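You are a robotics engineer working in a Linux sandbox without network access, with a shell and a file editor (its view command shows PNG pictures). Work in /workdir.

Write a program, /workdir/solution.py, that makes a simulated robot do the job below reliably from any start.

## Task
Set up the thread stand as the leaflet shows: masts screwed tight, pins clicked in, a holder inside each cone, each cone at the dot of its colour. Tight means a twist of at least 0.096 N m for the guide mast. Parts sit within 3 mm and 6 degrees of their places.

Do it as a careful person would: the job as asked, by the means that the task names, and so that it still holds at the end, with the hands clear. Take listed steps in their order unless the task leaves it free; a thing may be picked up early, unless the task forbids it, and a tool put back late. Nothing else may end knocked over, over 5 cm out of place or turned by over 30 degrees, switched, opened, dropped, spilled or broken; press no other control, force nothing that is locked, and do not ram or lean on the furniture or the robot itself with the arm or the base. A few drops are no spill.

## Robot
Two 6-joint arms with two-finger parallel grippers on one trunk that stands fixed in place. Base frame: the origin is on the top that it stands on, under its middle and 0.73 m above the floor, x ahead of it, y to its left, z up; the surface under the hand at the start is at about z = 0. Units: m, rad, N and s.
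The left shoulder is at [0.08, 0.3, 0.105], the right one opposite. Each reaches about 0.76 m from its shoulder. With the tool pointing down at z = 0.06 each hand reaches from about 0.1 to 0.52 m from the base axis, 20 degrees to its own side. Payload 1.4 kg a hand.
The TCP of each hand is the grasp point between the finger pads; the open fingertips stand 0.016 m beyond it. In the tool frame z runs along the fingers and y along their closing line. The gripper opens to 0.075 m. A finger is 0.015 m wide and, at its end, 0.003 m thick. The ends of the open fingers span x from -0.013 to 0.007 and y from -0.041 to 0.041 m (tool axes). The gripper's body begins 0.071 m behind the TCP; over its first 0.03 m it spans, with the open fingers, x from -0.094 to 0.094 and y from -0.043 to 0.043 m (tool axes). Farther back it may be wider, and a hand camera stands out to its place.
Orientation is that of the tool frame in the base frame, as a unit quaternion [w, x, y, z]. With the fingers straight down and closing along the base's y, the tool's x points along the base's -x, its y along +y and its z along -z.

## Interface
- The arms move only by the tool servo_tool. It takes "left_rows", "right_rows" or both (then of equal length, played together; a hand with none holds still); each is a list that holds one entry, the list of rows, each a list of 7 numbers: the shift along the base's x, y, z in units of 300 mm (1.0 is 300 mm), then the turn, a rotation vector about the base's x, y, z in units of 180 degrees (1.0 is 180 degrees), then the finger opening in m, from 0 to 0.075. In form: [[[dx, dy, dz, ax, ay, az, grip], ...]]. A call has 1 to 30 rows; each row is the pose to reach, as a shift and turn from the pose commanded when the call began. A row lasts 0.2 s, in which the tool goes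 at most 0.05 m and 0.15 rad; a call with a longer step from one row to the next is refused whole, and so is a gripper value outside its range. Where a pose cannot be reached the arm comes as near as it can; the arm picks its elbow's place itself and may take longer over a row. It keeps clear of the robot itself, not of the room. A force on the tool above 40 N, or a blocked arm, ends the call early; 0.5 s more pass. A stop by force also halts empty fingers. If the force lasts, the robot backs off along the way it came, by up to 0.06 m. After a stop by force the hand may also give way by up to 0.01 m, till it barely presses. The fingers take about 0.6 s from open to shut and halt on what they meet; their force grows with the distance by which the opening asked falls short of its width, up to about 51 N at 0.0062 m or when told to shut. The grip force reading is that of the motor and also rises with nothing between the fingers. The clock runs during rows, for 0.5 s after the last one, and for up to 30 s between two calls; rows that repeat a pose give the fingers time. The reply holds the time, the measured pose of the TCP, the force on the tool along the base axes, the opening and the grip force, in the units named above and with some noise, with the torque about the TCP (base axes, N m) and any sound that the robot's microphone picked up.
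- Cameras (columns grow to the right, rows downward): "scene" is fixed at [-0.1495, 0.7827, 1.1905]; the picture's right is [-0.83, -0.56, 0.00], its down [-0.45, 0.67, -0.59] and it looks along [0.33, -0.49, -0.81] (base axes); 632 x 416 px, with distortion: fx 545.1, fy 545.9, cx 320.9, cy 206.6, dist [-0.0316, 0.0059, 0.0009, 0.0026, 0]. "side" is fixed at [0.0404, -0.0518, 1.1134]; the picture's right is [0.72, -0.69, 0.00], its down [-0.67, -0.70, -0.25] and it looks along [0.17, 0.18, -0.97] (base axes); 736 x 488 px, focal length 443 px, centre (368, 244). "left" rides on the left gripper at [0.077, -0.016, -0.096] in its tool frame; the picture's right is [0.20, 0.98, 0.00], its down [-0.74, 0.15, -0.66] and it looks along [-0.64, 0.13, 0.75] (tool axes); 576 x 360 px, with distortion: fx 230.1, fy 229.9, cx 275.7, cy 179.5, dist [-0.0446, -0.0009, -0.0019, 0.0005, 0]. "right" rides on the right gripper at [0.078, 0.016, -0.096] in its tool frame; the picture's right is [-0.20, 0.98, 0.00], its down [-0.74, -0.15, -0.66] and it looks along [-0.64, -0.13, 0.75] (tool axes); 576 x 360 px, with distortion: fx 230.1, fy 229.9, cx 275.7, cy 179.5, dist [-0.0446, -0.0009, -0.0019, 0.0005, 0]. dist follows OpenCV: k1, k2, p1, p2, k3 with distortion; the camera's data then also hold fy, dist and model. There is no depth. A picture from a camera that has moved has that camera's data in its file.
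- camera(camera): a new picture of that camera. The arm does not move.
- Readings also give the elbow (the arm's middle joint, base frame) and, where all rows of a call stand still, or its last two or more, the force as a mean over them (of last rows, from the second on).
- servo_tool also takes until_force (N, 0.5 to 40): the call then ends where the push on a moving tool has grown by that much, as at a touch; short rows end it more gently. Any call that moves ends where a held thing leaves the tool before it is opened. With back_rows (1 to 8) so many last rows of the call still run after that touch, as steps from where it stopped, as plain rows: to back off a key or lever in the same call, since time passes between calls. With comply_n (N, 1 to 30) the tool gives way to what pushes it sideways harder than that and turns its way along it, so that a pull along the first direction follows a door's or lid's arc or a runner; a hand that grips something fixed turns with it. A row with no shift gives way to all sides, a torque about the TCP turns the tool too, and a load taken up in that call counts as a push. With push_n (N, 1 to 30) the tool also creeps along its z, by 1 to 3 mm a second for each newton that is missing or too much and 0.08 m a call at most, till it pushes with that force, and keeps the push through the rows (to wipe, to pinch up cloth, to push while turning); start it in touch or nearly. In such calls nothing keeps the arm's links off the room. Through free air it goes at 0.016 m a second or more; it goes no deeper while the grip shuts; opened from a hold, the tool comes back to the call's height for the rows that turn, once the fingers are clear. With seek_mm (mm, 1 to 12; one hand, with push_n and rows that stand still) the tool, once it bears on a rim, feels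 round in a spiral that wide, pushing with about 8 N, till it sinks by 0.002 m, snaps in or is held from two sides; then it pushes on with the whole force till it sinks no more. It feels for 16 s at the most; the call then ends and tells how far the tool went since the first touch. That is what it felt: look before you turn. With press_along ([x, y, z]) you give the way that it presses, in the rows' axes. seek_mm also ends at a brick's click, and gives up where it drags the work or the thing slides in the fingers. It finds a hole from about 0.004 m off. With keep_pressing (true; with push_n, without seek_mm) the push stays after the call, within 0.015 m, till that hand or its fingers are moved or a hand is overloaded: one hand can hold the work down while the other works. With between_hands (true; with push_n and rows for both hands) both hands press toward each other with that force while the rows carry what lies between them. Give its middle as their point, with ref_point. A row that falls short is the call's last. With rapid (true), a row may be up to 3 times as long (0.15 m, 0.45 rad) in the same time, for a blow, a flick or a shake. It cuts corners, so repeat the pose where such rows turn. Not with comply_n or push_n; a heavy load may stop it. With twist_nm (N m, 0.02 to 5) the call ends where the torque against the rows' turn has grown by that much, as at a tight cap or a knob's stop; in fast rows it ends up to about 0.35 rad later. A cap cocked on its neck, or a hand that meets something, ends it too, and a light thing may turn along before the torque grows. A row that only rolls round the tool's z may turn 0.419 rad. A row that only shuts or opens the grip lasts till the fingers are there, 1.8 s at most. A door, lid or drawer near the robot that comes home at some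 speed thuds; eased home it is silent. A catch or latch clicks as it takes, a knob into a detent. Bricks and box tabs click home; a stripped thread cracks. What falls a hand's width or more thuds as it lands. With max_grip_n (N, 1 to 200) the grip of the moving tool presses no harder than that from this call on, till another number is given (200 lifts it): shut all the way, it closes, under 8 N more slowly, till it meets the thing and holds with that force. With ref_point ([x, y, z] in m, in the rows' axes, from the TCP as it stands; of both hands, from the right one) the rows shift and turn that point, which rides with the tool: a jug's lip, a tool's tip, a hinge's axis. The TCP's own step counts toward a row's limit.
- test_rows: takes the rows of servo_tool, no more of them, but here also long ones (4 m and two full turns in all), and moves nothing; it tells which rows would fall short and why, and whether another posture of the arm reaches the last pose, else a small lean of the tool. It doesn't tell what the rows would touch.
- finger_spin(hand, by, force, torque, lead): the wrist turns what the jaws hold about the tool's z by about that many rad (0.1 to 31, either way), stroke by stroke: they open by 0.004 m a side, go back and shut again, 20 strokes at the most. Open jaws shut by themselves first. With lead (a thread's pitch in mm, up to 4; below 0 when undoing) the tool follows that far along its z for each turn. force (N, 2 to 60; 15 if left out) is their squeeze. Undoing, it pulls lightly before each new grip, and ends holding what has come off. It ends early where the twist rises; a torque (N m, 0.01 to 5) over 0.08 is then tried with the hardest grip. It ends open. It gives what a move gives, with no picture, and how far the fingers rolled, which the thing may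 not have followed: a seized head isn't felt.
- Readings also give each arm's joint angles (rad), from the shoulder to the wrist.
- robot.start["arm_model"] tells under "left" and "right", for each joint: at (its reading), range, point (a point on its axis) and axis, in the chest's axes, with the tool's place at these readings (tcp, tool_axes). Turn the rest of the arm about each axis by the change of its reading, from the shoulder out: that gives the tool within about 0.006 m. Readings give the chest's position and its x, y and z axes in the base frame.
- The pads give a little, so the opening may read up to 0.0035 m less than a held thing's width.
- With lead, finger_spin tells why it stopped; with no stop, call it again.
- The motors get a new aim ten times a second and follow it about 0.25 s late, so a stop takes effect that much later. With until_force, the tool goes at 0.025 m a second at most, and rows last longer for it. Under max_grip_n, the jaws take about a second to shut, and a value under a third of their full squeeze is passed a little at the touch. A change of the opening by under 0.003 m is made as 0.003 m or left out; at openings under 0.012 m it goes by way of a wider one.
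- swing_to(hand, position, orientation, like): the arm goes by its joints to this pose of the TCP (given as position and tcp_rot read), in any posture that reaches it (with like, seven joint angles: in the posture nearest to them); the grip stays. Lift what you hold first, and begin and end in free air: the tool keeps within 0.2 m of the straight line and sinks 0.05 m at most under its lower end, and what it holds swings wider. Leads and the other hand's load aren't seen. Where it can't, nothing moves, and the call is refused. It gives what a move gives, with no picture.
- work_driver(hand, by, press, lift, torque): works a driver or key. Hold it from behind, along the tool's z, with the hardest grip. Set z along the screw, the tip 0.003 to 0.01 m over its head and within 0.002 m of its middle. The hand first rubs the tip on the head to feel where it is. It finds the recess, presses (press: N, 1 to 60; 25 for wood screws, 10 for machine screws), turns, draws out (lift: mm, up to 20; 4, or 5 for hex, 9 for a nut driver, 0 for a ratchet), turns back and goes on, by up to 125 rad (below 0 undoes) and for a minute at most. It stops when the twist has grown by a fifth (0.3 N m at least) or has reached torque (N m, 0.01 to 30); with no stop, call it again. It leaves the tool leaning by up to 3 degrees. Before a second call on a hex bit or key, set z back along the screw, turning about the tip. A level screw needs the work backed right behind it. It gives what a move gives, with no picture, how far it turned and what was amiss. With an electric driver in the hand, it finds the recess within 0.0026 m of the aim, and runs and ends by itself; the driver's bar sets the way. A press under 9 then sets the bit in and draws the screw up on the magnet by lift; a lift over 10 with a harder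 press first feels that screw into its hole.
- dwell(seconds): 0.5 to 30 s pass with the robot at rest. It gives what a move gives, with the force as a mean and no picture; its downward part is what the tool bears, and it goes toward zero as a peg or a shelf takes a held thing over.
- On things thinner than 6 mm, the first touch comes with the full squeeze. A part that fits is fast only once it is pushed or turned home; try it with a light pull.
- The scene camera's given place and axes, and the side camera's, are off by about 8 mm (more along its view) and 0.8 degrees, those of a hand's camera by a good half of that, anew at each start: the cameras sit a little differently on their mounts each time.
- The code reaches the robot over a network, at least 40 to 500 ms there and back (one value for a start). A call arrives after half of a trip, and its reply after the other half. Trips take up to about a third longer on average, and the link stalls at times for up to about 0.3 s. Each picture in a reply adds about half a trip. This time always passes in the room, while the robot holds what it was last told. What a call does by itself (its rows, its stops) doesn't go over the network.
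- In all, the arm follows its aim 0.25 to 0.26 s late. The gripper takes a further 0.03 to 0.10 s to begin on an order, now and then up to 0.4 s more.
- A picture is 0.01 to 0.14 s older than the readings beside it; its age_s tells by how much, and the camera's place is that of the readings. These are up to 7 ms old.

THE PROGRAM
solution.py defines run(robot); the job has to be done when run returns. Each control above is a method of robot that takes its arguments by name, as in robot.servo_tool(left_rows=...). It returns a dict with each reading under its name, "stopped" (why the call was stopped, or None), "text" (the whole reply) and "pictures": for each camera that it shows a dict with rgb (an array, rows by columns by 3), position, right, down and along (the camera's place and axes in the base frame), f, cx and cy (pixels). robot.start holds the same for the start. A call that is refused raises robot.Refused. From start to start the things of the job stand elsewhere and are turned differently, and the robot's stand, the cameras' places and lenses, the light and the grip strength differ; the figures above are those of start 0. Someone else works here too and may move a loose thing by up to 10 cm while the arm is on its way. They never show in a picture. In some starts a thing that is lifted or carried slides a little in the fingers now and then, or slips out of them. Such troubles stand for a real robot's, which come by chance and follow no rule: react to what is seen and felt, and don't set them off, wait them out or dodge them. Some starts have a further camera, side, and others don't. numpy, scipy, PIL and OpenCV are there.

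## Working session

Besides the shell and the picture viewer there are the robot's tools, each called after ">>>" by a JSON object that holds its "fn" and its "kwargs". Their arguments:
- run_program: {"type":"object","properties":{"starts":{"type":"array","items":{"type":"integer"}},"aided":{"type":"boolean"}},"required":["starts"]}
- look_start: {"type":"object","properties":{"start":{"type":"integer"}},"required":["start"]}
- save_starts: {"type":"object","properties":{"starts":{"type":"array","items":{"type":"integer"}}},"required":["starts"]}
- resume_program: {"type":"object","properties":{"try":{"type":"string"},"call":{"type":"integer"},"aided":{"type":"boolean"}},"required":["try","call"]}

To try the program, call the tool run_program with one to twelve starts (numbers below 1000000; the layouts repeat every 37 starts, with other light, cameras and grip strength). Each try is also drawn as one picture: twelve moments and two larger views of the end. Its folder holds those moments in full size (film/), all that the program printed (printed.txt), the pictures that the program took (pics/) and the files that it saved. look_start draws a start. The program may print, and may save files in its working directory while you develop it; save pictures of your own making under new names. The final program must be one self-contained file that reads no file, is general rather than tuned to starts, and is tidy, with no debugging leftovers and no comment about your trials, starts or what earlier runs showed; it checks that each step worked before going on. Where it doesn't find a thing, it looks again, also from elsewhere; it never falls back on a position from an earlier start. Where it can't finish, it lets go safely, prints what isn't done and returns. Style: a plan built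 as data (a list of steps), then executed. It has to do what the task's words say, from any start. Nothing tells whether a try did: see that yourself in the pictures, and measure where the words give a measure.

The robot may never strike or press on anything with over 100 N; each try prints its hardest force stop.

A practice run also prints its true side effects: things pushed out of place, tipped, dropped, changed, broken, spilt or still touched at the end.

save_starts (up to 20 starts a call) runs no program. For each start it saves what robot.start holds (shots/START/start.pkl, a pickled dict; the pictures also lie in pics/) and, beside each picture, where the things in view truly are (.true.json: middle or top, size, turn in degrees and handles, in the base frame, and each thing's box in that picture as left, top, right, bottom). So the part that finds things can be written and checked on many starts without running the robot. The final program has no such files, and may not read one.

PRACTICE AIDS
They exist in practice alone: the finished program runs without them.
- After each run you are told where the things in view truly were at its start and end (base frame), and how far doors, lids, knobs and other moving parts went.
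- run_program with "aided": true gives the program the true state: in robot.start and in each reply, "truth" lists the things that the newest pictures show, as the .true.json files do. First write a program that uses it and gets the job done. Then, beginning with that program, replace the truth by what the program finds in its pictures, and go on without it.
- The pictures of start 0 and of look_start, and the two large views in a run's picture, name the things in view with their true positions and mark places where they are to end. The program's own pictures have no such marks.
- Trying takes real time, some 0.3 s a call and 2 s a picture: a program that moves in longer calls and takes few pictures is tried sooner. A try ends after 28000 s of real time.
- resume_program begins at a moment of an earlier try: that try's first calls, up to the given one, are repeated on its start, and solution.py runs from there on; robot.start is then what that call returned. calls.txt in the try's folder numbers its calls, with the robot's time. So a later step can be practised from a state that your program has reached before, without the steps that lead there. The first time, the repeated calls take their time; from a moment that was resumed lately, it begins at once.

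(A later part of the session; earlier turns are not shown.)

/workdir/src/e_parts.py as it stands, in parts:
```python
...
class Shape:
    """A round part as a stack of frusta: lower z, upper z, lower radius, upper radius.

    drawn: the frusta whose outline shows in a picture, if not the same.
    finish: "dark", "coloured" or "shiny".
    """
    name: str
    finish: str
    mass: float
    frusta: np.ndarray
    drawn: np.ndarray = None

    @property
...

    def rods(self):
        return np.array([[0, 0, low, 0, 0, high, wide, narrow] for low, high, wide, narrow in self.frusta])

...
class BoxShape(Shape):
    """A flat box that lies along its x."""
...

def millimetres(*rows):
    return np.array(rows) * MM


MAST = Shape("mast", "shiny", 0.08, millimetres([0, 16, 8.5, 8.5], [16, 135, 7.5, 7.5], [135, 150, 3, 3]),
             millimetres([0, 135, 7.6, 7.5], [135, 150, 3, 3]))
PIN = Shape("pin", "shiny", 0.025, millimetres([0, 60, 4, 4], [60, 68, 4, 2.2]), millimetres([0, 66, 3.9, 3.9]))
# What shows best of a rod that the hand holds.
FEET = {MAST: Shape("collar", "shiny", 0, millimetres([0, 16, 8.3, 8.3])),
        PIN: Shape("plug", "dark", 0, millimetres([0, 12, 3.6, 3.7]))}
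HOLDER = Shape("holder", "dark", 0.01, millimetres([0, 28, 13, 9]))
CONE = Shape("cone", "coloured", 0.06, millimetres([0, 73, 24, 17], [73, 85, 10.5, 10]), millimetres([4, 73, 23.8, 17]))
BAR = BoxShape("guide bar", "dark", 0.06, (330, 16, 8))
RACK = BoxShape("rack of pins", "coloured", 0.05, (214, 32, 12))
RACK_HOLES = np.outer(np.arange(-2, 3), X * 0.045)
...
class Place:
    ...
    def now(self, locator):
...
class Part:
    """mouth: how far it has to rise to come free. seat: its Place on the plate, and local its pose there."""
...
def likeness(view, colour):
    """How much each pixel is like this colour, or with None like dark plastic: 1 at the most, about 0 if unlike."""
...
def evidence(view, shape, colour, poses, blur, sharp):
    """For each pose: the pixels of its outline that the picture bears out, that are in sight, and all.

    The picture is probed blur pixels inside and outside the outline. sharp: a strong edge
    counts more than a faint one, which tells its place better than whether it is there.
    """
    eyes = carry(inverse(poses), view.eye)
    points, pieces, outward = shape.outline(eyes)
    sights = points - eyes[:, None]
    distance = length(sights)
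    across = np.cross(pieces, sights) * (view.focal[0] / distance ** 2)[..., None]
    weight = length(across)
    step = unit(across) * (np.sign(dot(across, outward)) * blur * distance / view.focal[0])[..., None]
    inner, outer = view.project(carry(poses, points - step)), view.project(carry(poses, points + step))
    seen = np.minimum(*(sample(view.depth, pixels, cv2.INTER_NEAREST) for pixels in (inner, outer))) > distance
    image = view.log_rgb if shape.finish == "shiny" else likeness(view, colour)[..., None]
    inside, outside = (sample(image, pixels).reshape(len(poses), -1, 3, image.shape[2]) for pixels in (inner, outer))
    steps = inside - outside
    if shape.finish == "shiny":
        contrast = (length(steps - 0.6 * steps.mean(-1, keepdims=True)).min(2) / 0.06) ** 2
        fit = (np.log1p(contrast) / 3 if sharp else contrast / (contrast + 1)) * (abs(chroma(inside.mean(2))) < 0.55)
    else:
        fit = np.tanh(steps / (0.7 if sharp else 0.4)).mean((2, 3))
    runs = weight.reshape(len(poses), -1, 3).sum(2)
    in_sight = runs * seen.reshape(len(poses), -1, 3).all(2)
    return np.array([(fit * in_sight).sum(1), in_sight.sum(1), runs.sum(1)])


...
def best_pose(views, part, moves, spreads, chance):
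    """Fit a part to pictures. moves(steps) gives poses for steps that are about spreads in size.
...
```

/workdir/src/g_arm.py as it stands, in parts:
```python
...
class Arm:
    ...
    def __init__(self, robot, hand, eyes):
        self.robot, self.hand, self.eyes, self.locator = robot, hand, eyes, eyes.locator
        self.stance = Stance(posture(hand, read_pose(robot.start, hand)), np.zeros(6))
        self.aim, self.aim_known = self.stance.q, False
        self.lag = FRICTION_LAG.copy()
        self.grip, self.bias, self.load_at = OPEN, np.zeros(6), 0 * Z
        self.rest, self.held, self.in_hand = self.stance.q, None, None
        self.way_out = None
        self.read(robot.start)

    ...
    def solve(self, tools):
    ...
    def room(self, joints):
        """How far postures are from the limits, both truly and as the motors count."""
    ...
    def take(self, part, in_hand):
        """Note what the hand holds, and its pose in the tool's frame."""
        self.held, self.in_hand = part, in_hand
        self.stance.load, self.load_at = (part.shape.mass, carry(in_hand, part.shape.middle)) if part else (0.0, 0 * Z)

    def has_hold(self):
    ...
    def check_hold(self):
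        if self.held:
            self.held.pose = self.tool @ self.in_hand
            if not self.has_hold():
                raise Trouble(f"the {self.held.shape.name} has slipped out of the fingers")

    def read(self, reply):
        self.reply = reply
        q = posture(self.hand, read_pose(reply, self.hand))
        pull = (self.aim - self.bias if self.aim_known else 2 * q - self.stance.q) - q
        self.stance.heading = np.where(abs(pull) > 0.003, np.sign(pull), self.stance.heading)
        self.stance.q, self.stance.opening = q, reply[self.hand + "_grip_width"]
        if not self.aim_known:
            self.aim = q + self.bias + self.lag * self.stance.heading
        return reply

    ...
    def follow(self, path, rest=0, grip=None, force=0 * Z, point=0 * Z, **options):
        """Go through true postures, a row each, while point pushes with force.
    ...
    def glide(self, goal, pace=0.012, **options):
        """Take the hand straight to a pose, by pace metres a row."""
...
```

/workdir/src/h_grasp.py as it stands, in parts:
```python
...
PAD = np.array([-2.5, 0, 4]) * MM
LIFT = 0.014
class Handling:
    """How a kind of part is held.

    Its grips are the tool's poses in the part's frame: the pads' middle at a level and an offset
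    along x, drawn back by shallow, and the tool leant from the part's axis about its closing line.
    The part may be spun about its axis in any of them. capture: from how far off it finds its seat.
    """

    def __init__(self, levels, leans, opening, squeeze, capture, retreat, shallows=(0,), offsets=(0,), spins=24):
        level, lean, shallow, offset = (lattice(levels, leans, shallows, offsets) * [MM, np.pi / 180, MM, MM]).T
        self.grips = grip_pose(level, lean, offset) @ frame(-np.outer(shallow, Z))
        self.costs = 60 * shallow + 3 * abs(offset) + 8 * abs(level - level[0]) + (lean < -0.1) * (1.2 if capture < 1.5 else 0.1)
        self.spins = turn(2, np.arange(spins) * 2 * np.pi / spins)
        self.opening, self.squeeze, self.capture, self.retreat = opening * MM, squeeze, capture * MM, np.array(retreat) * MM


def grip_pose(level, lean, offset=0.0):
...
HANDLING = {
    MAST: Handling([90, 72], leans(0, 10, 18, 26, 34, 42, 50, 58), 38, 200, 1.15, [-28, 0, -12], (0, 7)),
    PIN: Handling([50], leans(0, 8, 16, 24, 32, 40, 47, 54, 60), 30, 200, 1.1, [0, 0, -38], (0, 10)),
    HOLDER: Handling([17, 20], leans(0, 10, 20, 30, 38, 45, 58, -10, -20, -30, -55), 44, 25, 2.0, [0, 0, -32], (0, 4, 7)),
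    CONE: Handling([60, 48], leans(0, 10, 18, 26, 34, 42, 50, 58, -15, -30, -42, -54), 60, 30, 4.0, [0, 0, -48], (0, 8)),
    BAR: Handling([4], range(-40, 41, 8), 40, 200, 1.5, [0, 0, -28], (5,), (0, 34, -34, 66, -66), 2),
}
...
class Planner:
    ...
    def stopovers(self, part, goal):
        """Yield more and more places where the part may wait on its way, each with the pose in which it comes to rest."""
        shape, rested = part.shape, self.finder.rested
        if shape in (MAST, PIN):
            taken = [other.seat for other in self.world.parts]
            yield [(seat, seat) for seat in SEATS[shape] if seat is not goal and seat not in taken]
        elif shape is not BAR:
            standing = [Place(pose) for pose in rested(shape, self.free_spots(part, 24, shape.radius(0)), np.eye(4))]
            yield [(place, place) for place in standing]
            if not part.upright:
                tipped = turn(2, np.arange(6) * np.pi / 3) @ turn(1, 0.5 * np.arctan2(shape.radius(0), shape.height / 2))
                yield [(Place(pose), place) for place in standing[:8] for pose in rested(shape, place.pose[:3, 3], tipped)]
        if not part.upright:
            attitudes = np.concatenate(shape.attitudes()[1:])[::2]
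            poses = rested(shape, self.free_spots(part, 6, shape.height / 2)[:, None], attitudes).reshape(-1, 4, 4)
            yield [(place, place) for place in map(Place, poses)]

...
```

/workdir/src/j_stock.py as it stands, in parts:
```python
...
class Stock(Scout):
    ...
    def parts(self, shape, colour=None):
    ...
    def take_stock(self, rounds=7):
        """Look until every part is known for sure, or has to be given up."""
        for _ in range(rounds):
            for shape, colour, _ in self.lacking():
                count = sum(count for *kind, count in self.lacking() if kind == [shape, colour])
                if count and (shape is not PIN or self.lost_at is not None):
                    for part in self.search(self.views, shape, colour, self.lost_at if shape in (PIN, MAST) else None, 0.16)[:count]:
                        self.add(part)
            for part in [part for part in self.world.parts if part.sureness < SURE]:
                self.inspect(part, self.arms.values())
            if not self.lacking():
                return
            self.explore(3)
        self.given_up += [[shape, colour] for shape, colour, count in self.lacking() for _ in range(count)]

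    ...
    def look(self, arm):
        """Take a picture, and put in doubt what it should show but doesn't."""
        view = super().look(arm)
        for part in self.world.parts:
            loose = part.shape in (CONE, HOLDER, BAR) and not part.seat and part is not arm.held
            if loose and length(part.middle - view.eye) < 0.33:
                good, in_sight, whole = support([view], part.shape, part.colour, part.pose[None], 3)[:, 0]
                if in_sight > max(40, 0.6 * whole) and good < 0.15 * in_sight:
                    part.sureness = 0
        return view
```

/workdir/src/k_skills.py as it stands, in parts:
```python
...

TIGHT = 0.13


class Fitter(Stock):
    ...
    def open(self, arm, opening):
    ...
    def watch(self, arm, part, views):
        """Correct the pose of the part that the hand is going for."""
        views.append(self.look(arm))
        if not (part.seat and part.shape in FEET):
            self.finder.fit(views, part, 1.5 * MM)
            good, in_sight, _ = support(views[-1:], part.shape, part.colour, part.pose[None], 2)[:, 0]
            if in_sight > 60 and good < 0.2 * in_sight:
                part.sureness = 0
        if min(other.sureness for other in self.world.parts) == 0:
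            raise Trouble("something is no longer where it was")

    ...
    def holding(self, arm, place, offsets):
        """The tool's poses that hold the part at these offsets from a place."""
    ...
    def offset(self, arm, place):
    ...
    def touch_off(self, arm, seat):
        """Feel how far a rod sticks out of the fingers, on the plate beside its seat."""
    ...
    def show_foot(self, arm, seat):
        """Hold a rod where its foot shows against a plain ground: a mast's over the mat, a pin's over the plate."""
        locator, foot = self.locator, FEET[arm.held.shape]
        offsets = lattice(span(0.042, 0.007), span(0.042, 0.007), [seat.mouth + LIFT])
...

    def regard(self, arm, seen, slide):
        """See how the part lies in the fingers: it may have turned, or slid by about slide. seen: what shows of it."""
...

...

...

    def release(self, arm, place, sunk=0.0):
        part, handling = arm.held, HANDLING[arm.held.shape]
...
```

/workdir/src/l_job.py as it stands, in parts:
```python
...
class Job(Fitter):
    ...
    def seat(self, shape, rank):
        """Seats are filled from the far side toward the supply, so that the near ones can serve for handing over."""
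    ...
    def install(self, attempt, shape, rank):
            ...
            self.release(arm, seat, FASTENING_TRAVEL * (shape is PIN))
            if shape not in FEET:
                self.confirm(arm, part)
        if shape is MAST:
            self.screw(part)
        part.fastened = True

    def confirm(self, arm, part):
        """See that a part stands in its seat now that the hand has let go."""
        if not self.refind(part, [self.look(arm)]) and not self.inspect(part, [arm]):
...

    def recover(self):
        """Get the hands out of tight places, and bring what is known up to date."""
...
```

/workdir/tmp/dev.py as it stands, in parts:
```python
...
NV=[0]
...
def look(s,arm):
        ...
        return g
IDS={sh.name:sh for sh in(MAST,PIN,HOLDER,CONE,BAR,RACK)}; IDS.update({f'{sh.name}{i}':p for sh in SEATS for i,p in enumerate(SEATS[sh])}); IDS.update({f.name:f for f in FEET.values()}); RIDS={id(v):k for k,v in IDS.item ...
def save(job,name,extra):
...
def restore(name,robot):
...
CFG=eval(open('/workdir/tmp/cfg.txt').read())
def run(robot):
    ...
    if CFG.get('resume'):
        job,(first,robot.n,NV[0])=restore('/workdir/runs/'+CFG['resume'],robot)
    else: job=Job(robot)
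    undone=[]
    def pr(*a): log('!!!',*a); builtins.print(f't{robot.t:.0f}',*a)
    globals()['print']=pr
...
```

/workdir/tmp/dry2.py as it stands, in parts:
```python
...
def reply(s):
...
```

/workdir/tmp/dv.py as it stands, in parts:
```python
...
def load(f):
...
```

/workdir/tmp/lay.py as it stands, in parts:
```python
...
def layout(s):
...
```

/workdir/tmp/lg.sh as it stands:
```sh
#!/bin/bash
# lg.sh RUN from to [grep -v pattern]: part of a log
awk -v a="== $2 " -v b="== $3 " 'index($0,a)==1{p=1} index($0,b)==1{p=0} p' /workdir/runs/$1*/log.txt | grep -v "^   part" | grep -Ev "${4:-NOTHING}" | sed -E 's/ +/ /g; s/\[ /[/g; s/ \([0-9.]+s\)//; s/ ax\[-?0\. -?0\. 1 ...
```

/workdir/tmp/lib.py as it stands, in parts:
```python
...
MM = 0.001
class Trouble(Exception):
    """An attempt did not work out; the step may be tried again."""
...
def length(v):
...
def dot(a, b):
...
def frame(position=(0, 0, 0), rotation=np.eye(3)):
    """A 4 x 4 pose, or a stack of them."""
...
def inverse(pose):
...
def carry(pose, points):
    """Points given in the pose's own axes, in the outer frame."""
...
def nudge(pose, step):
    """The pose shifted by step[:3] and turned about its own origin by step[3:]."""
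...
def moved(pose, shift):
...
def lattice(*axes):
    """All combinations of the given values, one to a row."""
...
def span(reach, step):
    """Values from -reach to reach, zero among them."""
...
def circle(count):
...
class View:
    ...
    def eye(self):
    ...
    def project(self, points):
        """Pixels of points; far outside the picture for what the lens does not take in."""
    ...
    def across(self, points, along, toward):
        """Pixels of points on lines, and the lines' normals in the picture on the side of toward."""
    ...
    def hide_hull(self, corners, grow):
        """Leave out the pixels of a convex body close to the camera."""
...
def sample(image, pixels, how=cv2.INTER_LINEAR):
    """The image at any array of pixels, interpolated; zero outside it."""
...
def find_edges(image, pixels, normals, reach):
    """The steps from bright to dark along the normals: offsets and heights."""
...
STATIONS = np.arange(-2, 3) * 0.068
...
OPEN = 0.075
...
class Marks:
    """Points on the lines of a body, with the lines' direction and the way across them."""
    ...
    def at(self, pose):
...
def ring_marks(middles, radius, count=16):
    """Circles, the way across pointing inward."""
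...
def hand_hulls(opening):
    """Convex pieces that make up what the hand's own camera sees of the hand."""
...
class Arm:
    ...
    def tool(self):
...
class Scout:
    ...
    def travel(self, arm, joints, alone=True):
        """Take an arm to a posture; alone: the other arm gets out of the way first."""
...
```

View /workdir/tmp/m.png

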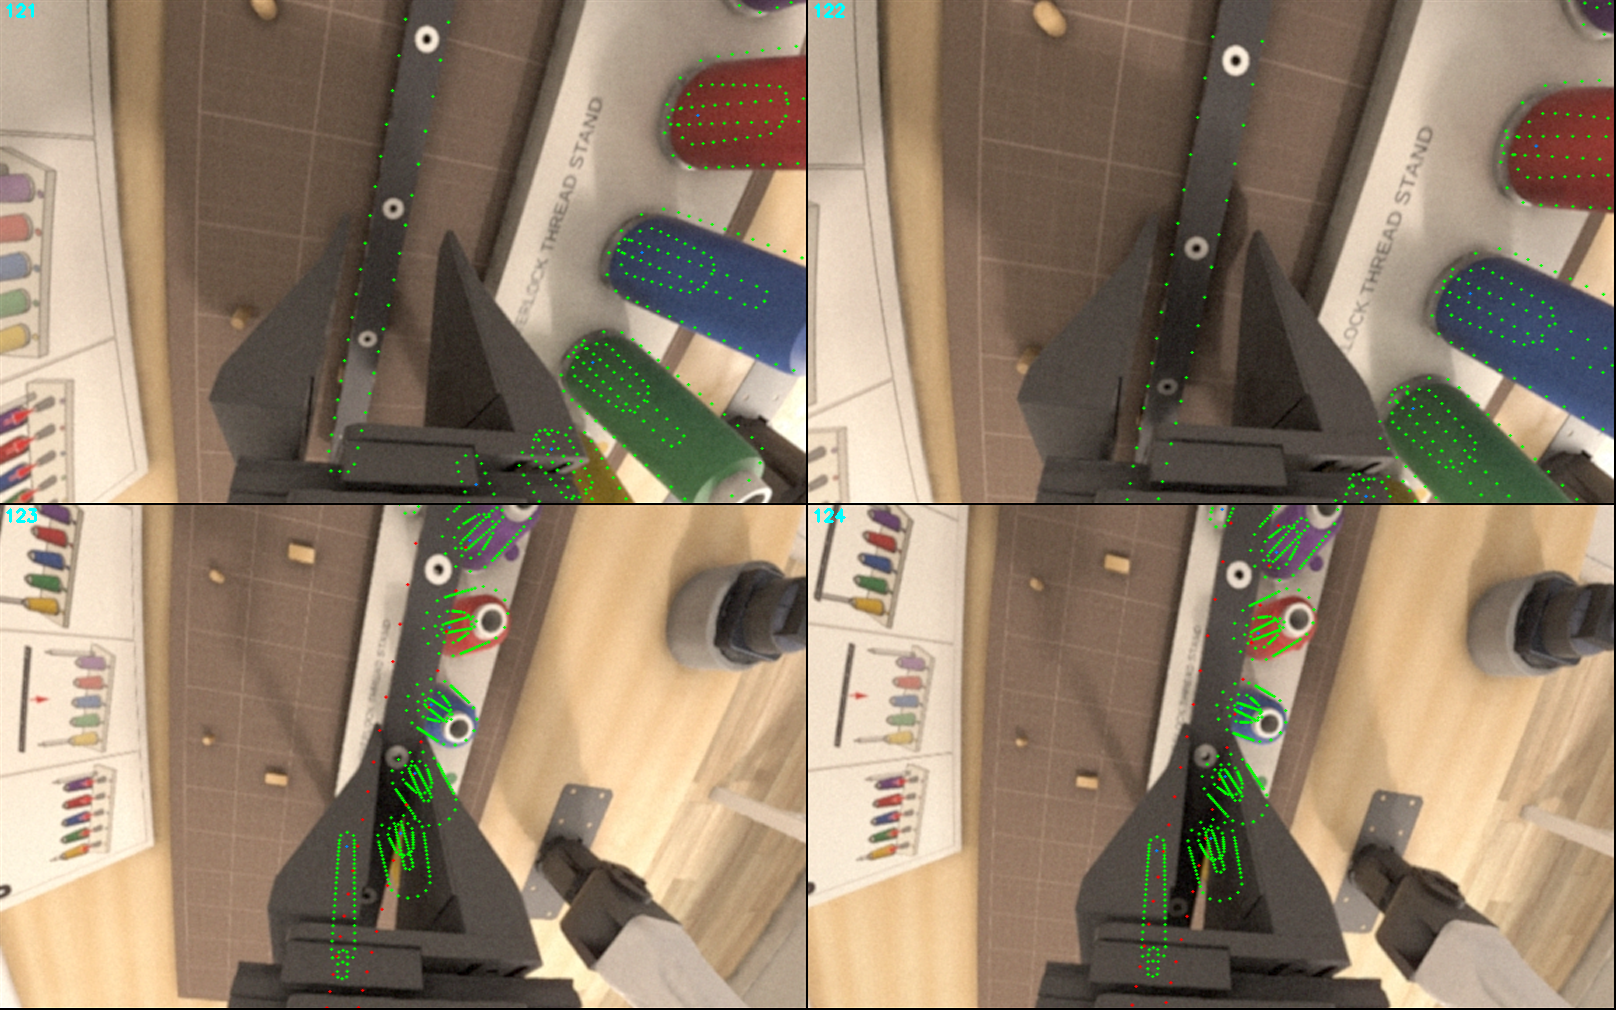

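```bash
cd /workdir/tmp; python3 sv.py 031_start25 3 3 122:290,170,170,340 123:290,170,170,340 123:n290,170,170,340; cat dv.py
```

```text
import sys,pickle,glob,time; sys.path.insert(0,'/workdir/tmp')
from lib import *
np.set_printoptions(precision=1,suppress=True,linewidth=200)
def load(f):
    d=pickle.load(open(f,'rb')); R=d['pose'][:3,:3]
    v=View(dict(rgb=d['raw'],f=d['focal'][0],fy=d['focal'][1],cx=d['centre'][0],cy=d['centre'][1],dist=d['dist'],position=d['pose'][:3,3],right=R[:,0],down=R[:,1],along=R[:,2]))
    if d['white'] is not None: v.balance(d['white'])
    for k in d:
        if k not in('raw','focal','centre','dist','pose'): setattr(v,k,d[k])
    if 'depth' in d: v.depth=d['depth'].astype(np.float32)
    else:
        for hull in hand_hulls(v.opening): v.hide_hull(carry(v.tool,hull),4)
    return v
def views(run): return [load(f) for f in sorted(glob.glob(f'/workdir/runs/{run}*/v*.pkl'))]
def crop(v,centre,w,h,sc,pts=(),gamma=.8,cols=((0,255,0),(0,0,255),(255,128,0),(0,255,255))):
    c=v.project(np.array(centre)) if len(centre)==3 else np.array(centre,float); o=c-[w/2,h/2]
    M=np.array([[sc,0,-o[0]*sc],[0,sc,-o[1]*sc]],float); im=cv2.warpAffine(np.ascontiguousarray((255*(v.raw[...,::-1]/255)**gamma).astype(np.uint8)),M,(int(w*sc),int(h*sc)),flags=cv2.INTER_CUBIC)
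    for P,col in zip(pts,itertools.cycle(cols)):
        if len(P):
            for u in (v.project(np.array(P))-o)*sc: cv2.circle(im,(int(round(u[0]*8)),int(round(u[1]*8))),8,col,-1,cv2.LINE_AA,3)
    return im
def sheet(ims,cols,out='/workdir/tmp/m.png'):
    h=max(i.shape[0] for i in ims); w=max(i.shape[1] for i in ims); ims=[cv2.copyMakeBorder(i,0,h-i.shape[0]+2,0,w-i.shape[1]+2,0) for i in ims]
    while len(ims)%cols: ims.append(ims[0]*0)
    cv2.imwrite(out,np.vstack([np.hstack(ims[i:i+cols]) for i in range(0,len(ims),cols)]))
def rings(T,rz,n=24): return carry(T,np.concatenate([circle(n)*r+Z*z for r,z in rz]))
import lay,re
def truth(run,V=None):
    """true things in the run's world frame: name, centre, tilt, yaw"""
    V=V or views(run); s=int(re.search(r'start(\d+)',glob.glob(f'/workdir/runs/{run}*')[0])[1]); L=lay.layout(s%37); v=V[-1]; b=L['bar'][0]; p=L['plate']
    M=level_pose(*b['centre'][:2],np.radians(b['yaw']+90),.009)@frame([-.06,0,0])
    k=carry(inverse(v.mat),v.plate[:3,3])-carry(inverse(M),np.array(p['centre'])); mat=v.mat@frame(np.r_[np.round(k[:2]/.05)*.05,0]); T=mat@inverse(M)
    out=[(n[:-1],carry(T,np.array(t['centre'])),t['tilt']) for n in('holders','cones') for t in L[n]]
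    out+=[('mast',carry(mat,np.array([.125,y,.075])),0) for y in(-.07,.07)]+[('pin',carry(mat,np.array([.09,-.225-.045*k,.034])),0) for k in range(5)]+[('bar',carry(mat,np.array([.06,0,.012])),0)]
    return out,mat
```

View /workdir/tmp/m.png

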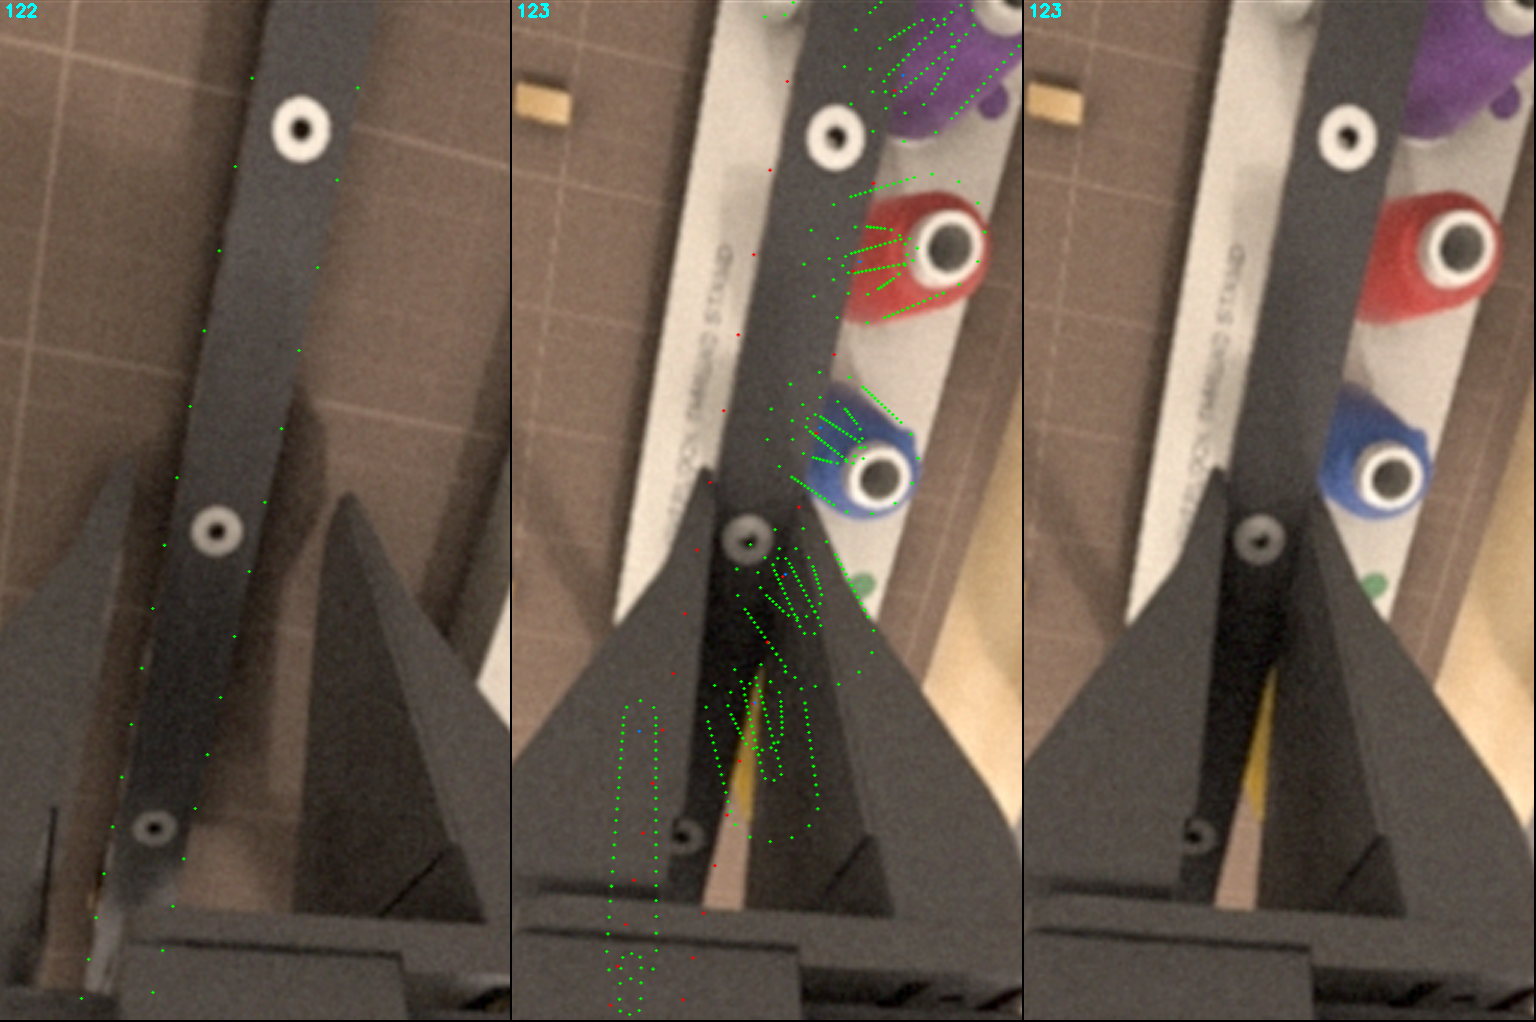

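```bash
cd /workdir/tmp; cat > b1.py <<'E'
from dv import *
from scipy.optimize import least_squares
import json
L=lay.layout(25); print(L['bar'])
for i in (119,120,121,122,123,124):
    v=load(glob.glob(f'/workdir/runs/031_start25/v{i:03d}.pkl')[0])
    T=v.tool@v.held[1] if v.held else [T for n,T,_ in v.parts if n=='guide bar'][0]
    if i==124: T=v.tool@H
    E=np.outer(np.arange(-2,3),X*.068)+Z*.008
    for reach in (9,6,3,2):
        m=ring_marks(E,.005,24).at(T); px,nr=v.across(m.points,m.along,-m.across)
        off,st=find_edges(v.light,px,nr,reach); ok=(st>.25)&(px[:,1]>3)&(px[:,1]<300)&(px[:,0]>3)&(px[:,0]<570)
        tgt=px+off[:,None]*nr
        def res(s):
            mm_=ring_marks(E,.005+s[6],24).at(T@nudge(np.eye(4),s[:6])); r=dot(v.project(mm_.points)-tgt,nr)[ok]
            return np.r_[r,s/np.r_[.01,.01,.01,.01,.1,.1,.0005]*.3]
        o=least_squares(res,np.zeros(7),loss='soft_l1',f_scale=.4,x_scale=.001); T=T@nudge(np.eye(4),o.x[:6])
    print(i,'n',ok.reshape(5,-1).sum(1),'dr',round(o.x[6]*1000,2),'rms',np.round(np.median(abs(o.fun)),2),'world',T[:3,3]*1000,T[:3,0]*100,'hand',(inverse(v.tool)@T)[:3,3]*1000,(inverse(v.tool)@T)[:3,0]*100)
    if i==123: H=inverse(v.tool)@T
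    for side in(-1,1):
        xs=np.arange(-.16,.16,.004); eye=carry(inverse(T),v.eye); z=0 if eye[1]*side>.008 else .008
        m=Marks(np.c_[xs,0*xs+side*.008,0*xs+z],np.tile(X,(len(xs),1)),np.tile(Y*side,(len(xs),1))).at(T)
        px,nr=v.across(m.points,m.along,m.across); off,st=find_edges(-v.light,px,nr,5); ok=(st>.15)&(sample(v.depth if not v.held else v.depth*0+1,px)>0)
        mmpp=1/dot(v.project(m.points+m.across*.001)-px,nr)
        print('    side',side,'z',z,'n',ok.sum(),'off mm',np.round(np.percentile((off*mmpp)[ok],[25,50,75]),2).tolist() if ok.any() else 0)
E
python3 b1.py
```

```text
[{'name': 'thread guide bar', 'centre': [0.41, 0.14, 0.021], 'size': [0.33, 0.016, 0.008], 'yaw': -90.0, 'tilt': 0, 'foot_top_z': [0.017, 0.025], 'box': [328, 240, 399, 281]}]
119 n [24 24 24 24 24] dr 0.3 rms 0.09 world [415.7 141.7  16.8] [  3.  100.    0.1] hand [-51.9  14.6 144.3] [-26.1  91.2 -31.7]
    side -1 z 0.008 n 21 off mm [-1.54, -1.02, -0.55]
    side 1 z 0 n 50 off mm [-0.38, -0.08, 1.06]
120 n [24 24 24 24 24] dr 0.13 rms 0.1 world [415.6 141.8  16.9] [  3.  100.    0.3] hand [-42.3 156.8  77.4] [-40.5  86.1 -30.7]
    side -1 z 0.008 n 30 off mm [3.74, 4.0, 4.15]
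    side 1 z 0 n 12 off mm [0.37, 1.67, 2.69]
121 n [ 0 24 24 24  0] dr -0.11 rms 0.07 world [415.1 142.   16.8] [  3.  100.    0.1] hand [-0.7 -1.9 35.5] [-91.6   0.5 -40.2]
    side -1 z 0 n 20 off mm [-1.03, 2.16, 2.75]
    side 1 z 0.008 n 14 off mm [-0.47, -0.21, -0.12]
122 n [ 0 24 24 24  0] dr -0.18 rms 0.08 world [415.1 141.7  16.9] [  3.  100.    0.2] hand [-4.1 -3.6 11.8] [-91.3  -0.4 -40.8]
    side -1 z 0 n 25 off mm [-1.01, 1.66, 2.1]
    side 1 z 0.008 n 11 off mm [1.23, 1.52, 1.99]
123 n [ 0 24 24 13  0] dr -0.18 rms 0.1 world [336.7 147.1 188.7] [ 3.4 99.9  1. ] hand [-4.2  0.1 10.3] [-91.2  -0.6 -41. ]
    side -1 z 0 n 28 off mm [-0.76, -0.56, -0.46]
    side 1 z 0.008 n 33 off mm [-0.72, -0.47, -0.05]
124 n [ 0 24 24 18  0] dr -0.17 rms 0.07 world [338.3 156.7 194.1] [ 1.3 99.8  5.6] hand [-4.7  0.2 10.2] [-85.7   0.5 -51.5]
    side -1 z 0 n 26 off mm [-0.61, -0.56, -0.47]
    side 1 z 0.008 n 34 off mm [-1.13, -0.31, -0.06]
```

```bash
cd /workdir
tmp/lg.sh 031_start25 13 16 '^  v[0-9]|first_leg|inspect|refind' | head -60
```

```text
== 13 put a cone at its dot (1 of 5) call 499 t1066 real 1344 cpu 57
 [503 t1079] pick left cone[365.8 459.5 9. ] hue-83 s1.00
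 watch -> cone[365.6 459.8 9. ] hue-83 s1.00
 watch -> cone[366.2 461.7 9. ] hue-83 s1.00
 settle -> 0.4
 close -> w 37.5 of 36.5
 pick -> foot[30.5 0. 53.2] ax[-55.8 -0. -83. ] w37.5
 [511 t1090] put left
 [512 t1096] regard foot[30.5 0. 53.2] ax[-55.8 -0. -83. ] w37.5
 regard -> foot[30.2 0.8 53.1] ax[-55.5 0.6 -83.2] w37.5
 peck foot [-11.5 -135.3 52.1] aim [-11.9 -136. 50.5] F [1.0, -4.1, 2.2]
 glide foot [-10.3 -136.2 0.5] aim [-11.5 -135.3 -2. ] F [0.4, 0.3, 2.3]
 put -> off [1.6 -0.3 0.5] 0.5] [-0.4 -0.4 0.4]
 [515 t1101] release off [1.6 -0.3 0.5]
== 14 put a cone at its dot (2 of 5) call 519 t1104 real 1395 cpu 59
 [521 t1111] pick left cone[437.5 561. 9.4] ax[1. 1. 100.] hue1 s1.00
 watch -> cone[437.8 561.5 10.1] ax[-5. -1. 100.] hue1 s1.00
 watch -> cone[437.6 562.2 9.6] ax[-3. -1. 100.] hue1 s1.00
 settle -> 1.3
 close -> w 37.8 of 36.5
 pick -> foot[15.6 0. 59.4] ax[-32.5 -0. -94.6] w37.8
 [529 t1123] put left
 [530 t1128] regard foot[15.6 0. 59.4] ax[-32.5 -0. -94.6] w37.8
 regard -> foot[14.6 1.2 59.7] ax[-31.6 -2. -94.9] w37.8
 peck foot [-13.3 -68.7 50.4] aim [-11.9 -68. 50.5] F [4.4, -2.6, 1.2]
 glide foot [-8.5 -72.5 26.8] aim [-13.3 -68.7 -2. ] F [-0.7, 2.2, 19.1]
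 glide foot [-12.9 -68.7 0.3] aim [-14.1 -68.2 -2. ] F [0.8, 1.5, 7.1]
 put -> off [-1. -0.6 0.3] 0.3] [0.1 -0.3 0.1]
 [534 t1134] release off [-1. -0.6 0.3]
== 15 put a cone at its dot (3 of 5) call 538 t1138 real 1445 cpu 61
 [542 t1148] pick left cone[269.4 428.4 9. ] hue-142 s1.00
 watch -> cone[269.6 429.2 9. ] hue-142 s1.00
 watch -> cone[269.6 429.2 9. ] hue-142 s1.00
 settle -> 1.5
 close -> w 38.1 of 36.5
 pick -> foot[17.1 0. 59.7] ax[-30.9 -0. -95.1] w38.1
 [549 t1158] put left
 [550 t1163] regard foot[17.1 0. 59.7] ax[-30.9 -0. -95.1] w38.1
 regard -> foot[14.9 0.7 60.4] ax[-29.9 -0.5 -95.4] w38.1
 peck foot [-10.9 -1.3 50.9] aim [-11.9 0. 50.5] F [3.2, -2.6, 1.3]
 glide foot [-10.2 -1.1 0.1] aim [-10.9 -1.3 -2. ] F [1.3, 0.7, 3.8]
 put -> off [1.6 -1.1 0.1] 0.1] [0.1 -0.3 0.2]
 [553 t1167] release off [1.6 -1.1 0.1]
```

```bash
cd /workdir; python3 - <<'E'
import re
def sub(f,a,b,n=1):
    s=open(f).read(); assert s.count(a)>=1,(f,a); assert n==0 or s.count(a)==n,(f,a,s.count(a)); open(f,'w').write(s.replace(a,b))
f='src/e_parts.py'
sub(f,'''    finish: "dark", "coloured" or "shiny".''','''    finish: "dark", "white", "coloured" or "shiny".''')
sub(f,'''    def rods(self):
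        return np.array([[0, 0, low''','''    def level_of(self, width):
        """How far from its foot a tapered part has this width."""
        return np.interp(-width / 2, -self.frusta[:, 2:].ravel(), self.frusta[:, :2].ravel())

    def rods(self):
        return np.array([[0, 0, low''')
sub(f,'''def millimetres(*rows):''','''class EyeletShape(BoxShape):
    """The white rings in the top of the bar, which tell its pose better than its edges do."""

    def outline(self, eyes):
        ring = np.tile(circle(12), (len(STATIONS), 1))
        middles = np.repeat(np.outer(STATIONS, X), 12, 0) + 2 * self.middle
        pieces = np.cross(Z, ring) * EYELET_RADIUS * np.pi / 6
        return [np.broadcast_to(column, (len(eyes), *ring.shape)) for column in (middles + ring * EYELET_RADIUS, pieces, ring)]


def millimetres(*rows):''')
sub(f,'''# What shows best of a rod that the hand holds.
FEET = {MAST: Shape("collar", "shiny", 0, millimetres([0, 16, 8.3, 8.3])),
        PIN: Shape("plug", "dark", 0, millimetres([0, 12, 3.6, 3.7]))}
''','''RODS = (MAST, PIN)
''')
sub(f,'''RACK = BoxShape(''','''EYELET_RADIUS = 4.9 * MM
# What shows best of a part that the hand holds.
TELLTALES = {MAST: Shape("collar", "shiny", 0, millimetres([0, 16, 8.3, 8.3])),
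             PIN: Shape("plug", "dark", 0, millimetres([0, 12, 3.6, 3.7])),
             HOLDER: HOLDER, CONE: CONE, BAR: EyeletShape("eyelets", "white", 0, (330, 16, 8))}
RACK = BoxShape(''')
sub(f,'''    image = view.log_rgb if shape.finish == "shiny" else likeness(view, colour)[..., None]
''','''    image = {"shiny": view.log_rgb, "white": view.light}.get(shape.finish)
    image = np.atleast_3d(likeness(view, colour) if image is None else image)
''')
f='src/g_arm.py'
sub(f,'''        self.way_out = None
''','''        self.way_out, self.width, self.heard_click = None, OPEN, False
''')
sub(f,'''        self.held, self.in_hand = part, in_hand
''','''        self.held, self.in_hand, self.width = part, in_hand, self.stance.opening
''')
sub(f,'''        if self.held:
            self.held.pose = self.tool @ self.in_hand
            if not self.has_hold():
                raise Trouble(f"the {self.held.shape.name} has slipped out of the fingers")
''','''        """Bring the pose of what is held up to date. A tapered part that slides lets the fingers close further."""
        part = self.held
        if not part:
            return
        if self.has_hold() and part.shape in (HOLDER, CONE):
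            slide = part.shape.level_of(self.stance.opening) - part.shape.level_of(self.width)
            if slide > 2 * MM:
                self.take(part, self.in_hand @ frame(-slide * Z))
        part.pose = self.tool @ self.in_hand
        if not self.has_hold():
            raise Trouble(f"the {part.shape.name} has slipped out of the fingers")
''')
sub(f,'''        self.reply = reply
''','''        self.reply = reply
        self.heard_click |= any("heard" in line and ("snap" in line or "click" in line) for line in reply["text"].splitlines())
''')
f='src/h_grasp.py'
sub(f,'''    The part may be spun about its axis in any of them. capture: from how far off it finds its seat.
''','''    The part may be spun about its axis in any of them. capture: from how far off it finds its seat.
    play: how far it commonly lies off in the fingers: across and along itself, and pivoted between the pads.
''')
sub(f,'''capture, retreat, shallows=(0,)''','''capture, play, retreat, shallows=(0,)''')
sub(f,'''capture * MM, np.array(retreat) * MM
''','''capture * MM, np.array(retreat) * MM
        self.play = np.array([play[0], 0.4, play[1], play[2], 12]) * MM
''')
sub(f,"38, 200, 1.15, [","38, 200, 1.15, (1.2, 0.3, 20), [")
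sub(f,"30, 200, 1.1, [","30, 200, 1.1, (1.2, 0.3, 20), [")
sub(f,"44, 25, 2.0, [","44, 35, 2.0, (1.8, 0.4, 25), [")
sub(f,"60, 30, 4.0, [","60, 35, 3.0, (1.5, 0.6, 25), [")
sub(f,"40, 200, 1.5, [","40, 200, 1.0, (0.7, 1.2, 25), [")
sub(f,"(lean < -0.1) * (1.2 if capture < 1.5 else 0.1)","(lean < -0.1) * (1.2 if len(offsets) == 1 and capture < 1.5 else 0.1)")
sub(f,"if shape in (MAST, PIN):","if shape in RODS:")
f='src/k_skills.py'
s=open(f).read()
a=s.index('    def regard('); b=s.index('    def release(')
s=s[:a]+'''    def regard(self, arm):
        """See how the part lies in the fingers: as a rule within its play, at times well beyond."""
        shape = arm.held.shape
        view, part = copy.copy(self.look(arm)), Part(TELLTALES[shape], None, arm.held.colour)
        view.depth = view.depth_to_held
        along = arm.in_hand[:3, 0 if shape is BAR else 2]
        ways = np.r_[np.c_[[np.cross(Y, along), Y, along], np.zeros((3, 3))], np.c_[np.zeros((2, 3)), [Y, np.cross(Y, along)]]]

        def moves(steps):
            return arm.tool @ nudge(frame(PAD), steps @ ways) @ frame(-PAD) @ arm.in_hand

        steady, merit = best_pose([view], part, moves, HANDLING[shape].play, self.chance)
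        slid, other_merit = best_pose([view], part, moves, HANDLING[shape].play * [2.5, 1, 2.5, 3, 1], self.chance)
        arm.take(arm.held, inverse(arm.tool) @ (slid if other_merit > 1.1 * merit + 2 else steady))

    def put(self, arm, place):
        """Bring the part that the hand holds down on a place, or into a seat."""
        part, handling = arm.held, HANDLING[arm.held.shape]
        costs = self.planner.costs(self.planner.room(arm, part), part.shape, place, inverse(arm.in_hand)[None], care=0.4)[0]
        if np.isinf(costs.min()):
            raise Trouble(f"the {part.shape.name} cannot be set down as it is held")
        arm.take(part, arm.in_hand @ inverse(handling.spins[costs.argmin()]))
        above = Z * (place.mouth + LIFT)
        self.travel(arm, arm.solve(self.holding(arm, place, above)))
        arm.way_out, arm.heard_click = frame(arm.tool[2, :3] * above[2]), False
        if part.shape in RODS and place.on_plate:
            self.touch_off(arm, place)
            self.show_foot(arm, place)
        self.regard(arm)
        if not place.mouth:
            self.lower(arm, place, 0 * Z)
            return
        if length(self.offset(arm, place) - above) > 6 * MM:
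            arm.glide(self.holding(arm, place, above))
        self.peck(arm, place)
        if part.shape is BAR:
            self.regard(arm)
            ends = BAR.rods()[0, :6].reshape(2, 3)
            if length(carry(arm.tool @ arm.in_hand, ends) - carry(place.now(self.locator), ends)).max() > 4.5 * MM:
                raise Trouble("the guide bar is not down on both pegs")

    def lower(self, arm, place, aside):
        """Take the part down step by step for as long as it follows, so that it never presses hard."""
        step, first = 7 * MM, self.offset(arm, place)[2]
        for _ in range(12):
            level = self.offset(arm, place)[2]
            goal = max(level - step, -2.5 * MM)
            if level < 1.5 * MM:
                return
            arm.glide(self.holding(arm, place, aside * (1 + goal / first) / 2 + goal * Z), 0.005)
            arm.check_hold()
            if level - self.offset(arm, place)[2] < 3 * MM:
                return
            step = 12 * MM

    def peck(self, arm, seat):
        """Dab the part's foot where its seat most likely is, until it is home.

        It may catch at more than one level on the way; at each the search begins anew.
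        """
        capture = HANDLING[arm.held.shape].capture
        steps = span(np.clip(4.5 * capture, 6 * MM, 9 * MM), MM / 4)
        grid = lattice(steps, steps, [0])
        likely = (1 + (length(grid) ** 2 + (grid @ arm.tool[:3, 1]) ** 2) / (1.3 * capture) ** 2) ** -2
        odds, level, stray = likely, seat.mouth, 0 * Z
        for _ in range(PECKS):
            aim = grid[cv2.GaussianBlur(odds.reshape(len(steps), -1), (0, 0), 3).argmax()]
            levels = level + np.array([8, 8, 4.5, 1, -1.5, -4]) * MM
            here = self.offset(arm, seat)
            way = np.r_[[here * [1, 1, 0] + stray + Z * max(here[2], levels[0])], aim + stray + np.outer(levels, Z)]
            arm.follow(arm.solve(self.holding(arm, seat, way)))
            arm.check_hold()
            landed = self.offset(arm, seat) * [1, 1, 0]
            stray = np.clip(stray - 0.5 * (landed - aim), -5 * MM, 5 * MM)
            if self.offset(arm, seat)[2] < level - 1.5 * MM:
                self.lower(arm, seat, landed + stray / 2)
            here = self.offset(arm, seat)
            if here[2] < HOME:
                if length(here[:2]) < capture + 5 * MM:
                    return
                break
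            odds = odds if abs(here[2] - level) < 4 * MM else likely
            odds, level = odds * (1 - 0.8 / (1 + (length(grid - landed) / capture) ** 6)), here[2]
        raise Trouble(f"the {arm.held.shape.name} does not find its seat")

    def click(self, arm):
        """Press the pin that stands in its hole until it snaps in."""
        for force in (6, 10, 14, 18, 23, 28):
            if not arm.heard_click:
                arm.follow(arm.solve(moved(arm.tool, -2 * MM * Z))[None], 1, force=-force * Z, point=arm.in_hand[:3, 3])
        if not arm.heard_click:
            raise Trouble("the pin does not click")

'''+s[b:]
s=s.replace("TIGHT = 0.13\n","TIGHT = 0.13\nHOME, PECKS = 3.7 * MM, 40\n").replace("part.shape in FEET","part.shape in RODS").replace("FEET[arm.held.shape]","TELLTALES[arm.held.shape]")
open(f,'w').write(s)
f='src/l_job.py'
sub(f,'''            if shape not in FEET:
                self.confirm(arm, part)
''','''            self.look(arm)
''')
s=open(f).read(); a=s.index('    def confirm('); b=s.index('    def recover('); s=s[:a]+s[b:]
s=s.replace('''        part.fastened = True
''','''        part.fastened = True
        if not part.sureness:
            raise Trouble(f"the {shape.name} does not show in its seat")
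''')
open(f,'w').write(s)
f='src/j_stock.py'
sub(f,'''            loose = part.shape in (CONE, HOLDER, BAR) and not part.seat and part is not arm.held
            if loose and length''','''            covered = part.shape is HOLDER and any(length(cone.foot - part.foot) < 0.02 for cone in self.parts(CONE))
            if part.shape in (CONE, HOLDER, BAR) and not covered and part is not arm.held and length''')
sub(f,"if shape in (PIN, MAST) else","if shape in RODS else")
sub('tmp/dev.py',"for f in FEET.values()}","for f in TELLTALES.values()}")
sub('tmp/dev.py',"        job,(first,robot.n,NV[0])=restore('/workdir/runs/'+CFG['resume'],robot)\n","        job,(first,robot.n,NV[0])=restore('/workdir/runs/'+CFG['resume'],robot)\n        for a in job.arms.values():\n            for k,v in dict(width=OPEN,heard_click=False).items(): a.__dict__.setdefault(k,v)\n")
E
grep -n "heard" runs/031_start25/log.txt | head -5; grep -n FEET src/*.py tmp/dev.py tmp/trace.py; ./build.sh tmp/dev.py
cd tmp; cat > b2.py <<'E'
from dv import *
ch=np.random.default_rng(0)
for i,H0 in ((123,None),(124,0)):
    v=load(glob.glob(f'/workdir/runs/031_start25/v{i:03d}.pkl')[0])
    if i==123: H=v.held[1]
    v.depth[3:-3,3:-3]=9
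    for hull in hand_hulls(v.opening): v.hide_hull(carry(v.tool,hull),4)
    along=H[:3,0]; ways = np.r_[np.c_[[np.cross(Y, along), Y, along], np.zeros((3, 3))], np.c_[np.zeros((2, 3)), [Y, np.cross(Y, along)]]]
    moves=lambda st: v.tool @ nudge(frame(PAD), st @ ways) @ frame(-PAD) @ H
    for k in (1,1,[2.5,1,2.5,3,1],[2.5,1,2.5,3,1]):
        P,m=best_pose([v],Part(TELLTALES[BAR],None),moves,HANDLING[BAR].play*k,ch); P=inverse(v.tool)@P
        print(i,P[:3,3]*1000,P[:3,0]*100,round(m,1))
E
python3 b2.py
```

```text
229:    ! l 717.5 None ['heard: snap']
254:    ! r 755.5 None ['heard: snap']
281:    ! r 790.7 None ['heard: snap']
308:    ! r 828.6 None ['heard: snap']
335:    ! r 875.1 None ['heard: snap']
123 [-4.1  0.1 10.2] [-91.2  -0.5 -41. ] 33.8
123 [-4.   0.1 10.1] [-91.2  -0.4 -41. ] 33.8
123 [-4.2  0.1 10. ] [-91.5  -0.4 -40.3] 34.7
123 [-4.2  0.1 10. ] [-91.5  -0.4 -40.4] 34.7
124 [-5.2 -0.1  9.9] [-87.4   0.6 -48.6] 25.9
124 [-5.  -0.1 10. ] [-86.7   0.4 -49.8] 26.2
124 [-5.  -0.1 10.2] [-86.9   0.4 -49.5] 30.8
124 [-5.1 -0.1 10.2] [-86.9   0.5 -49.4] 30.8
```

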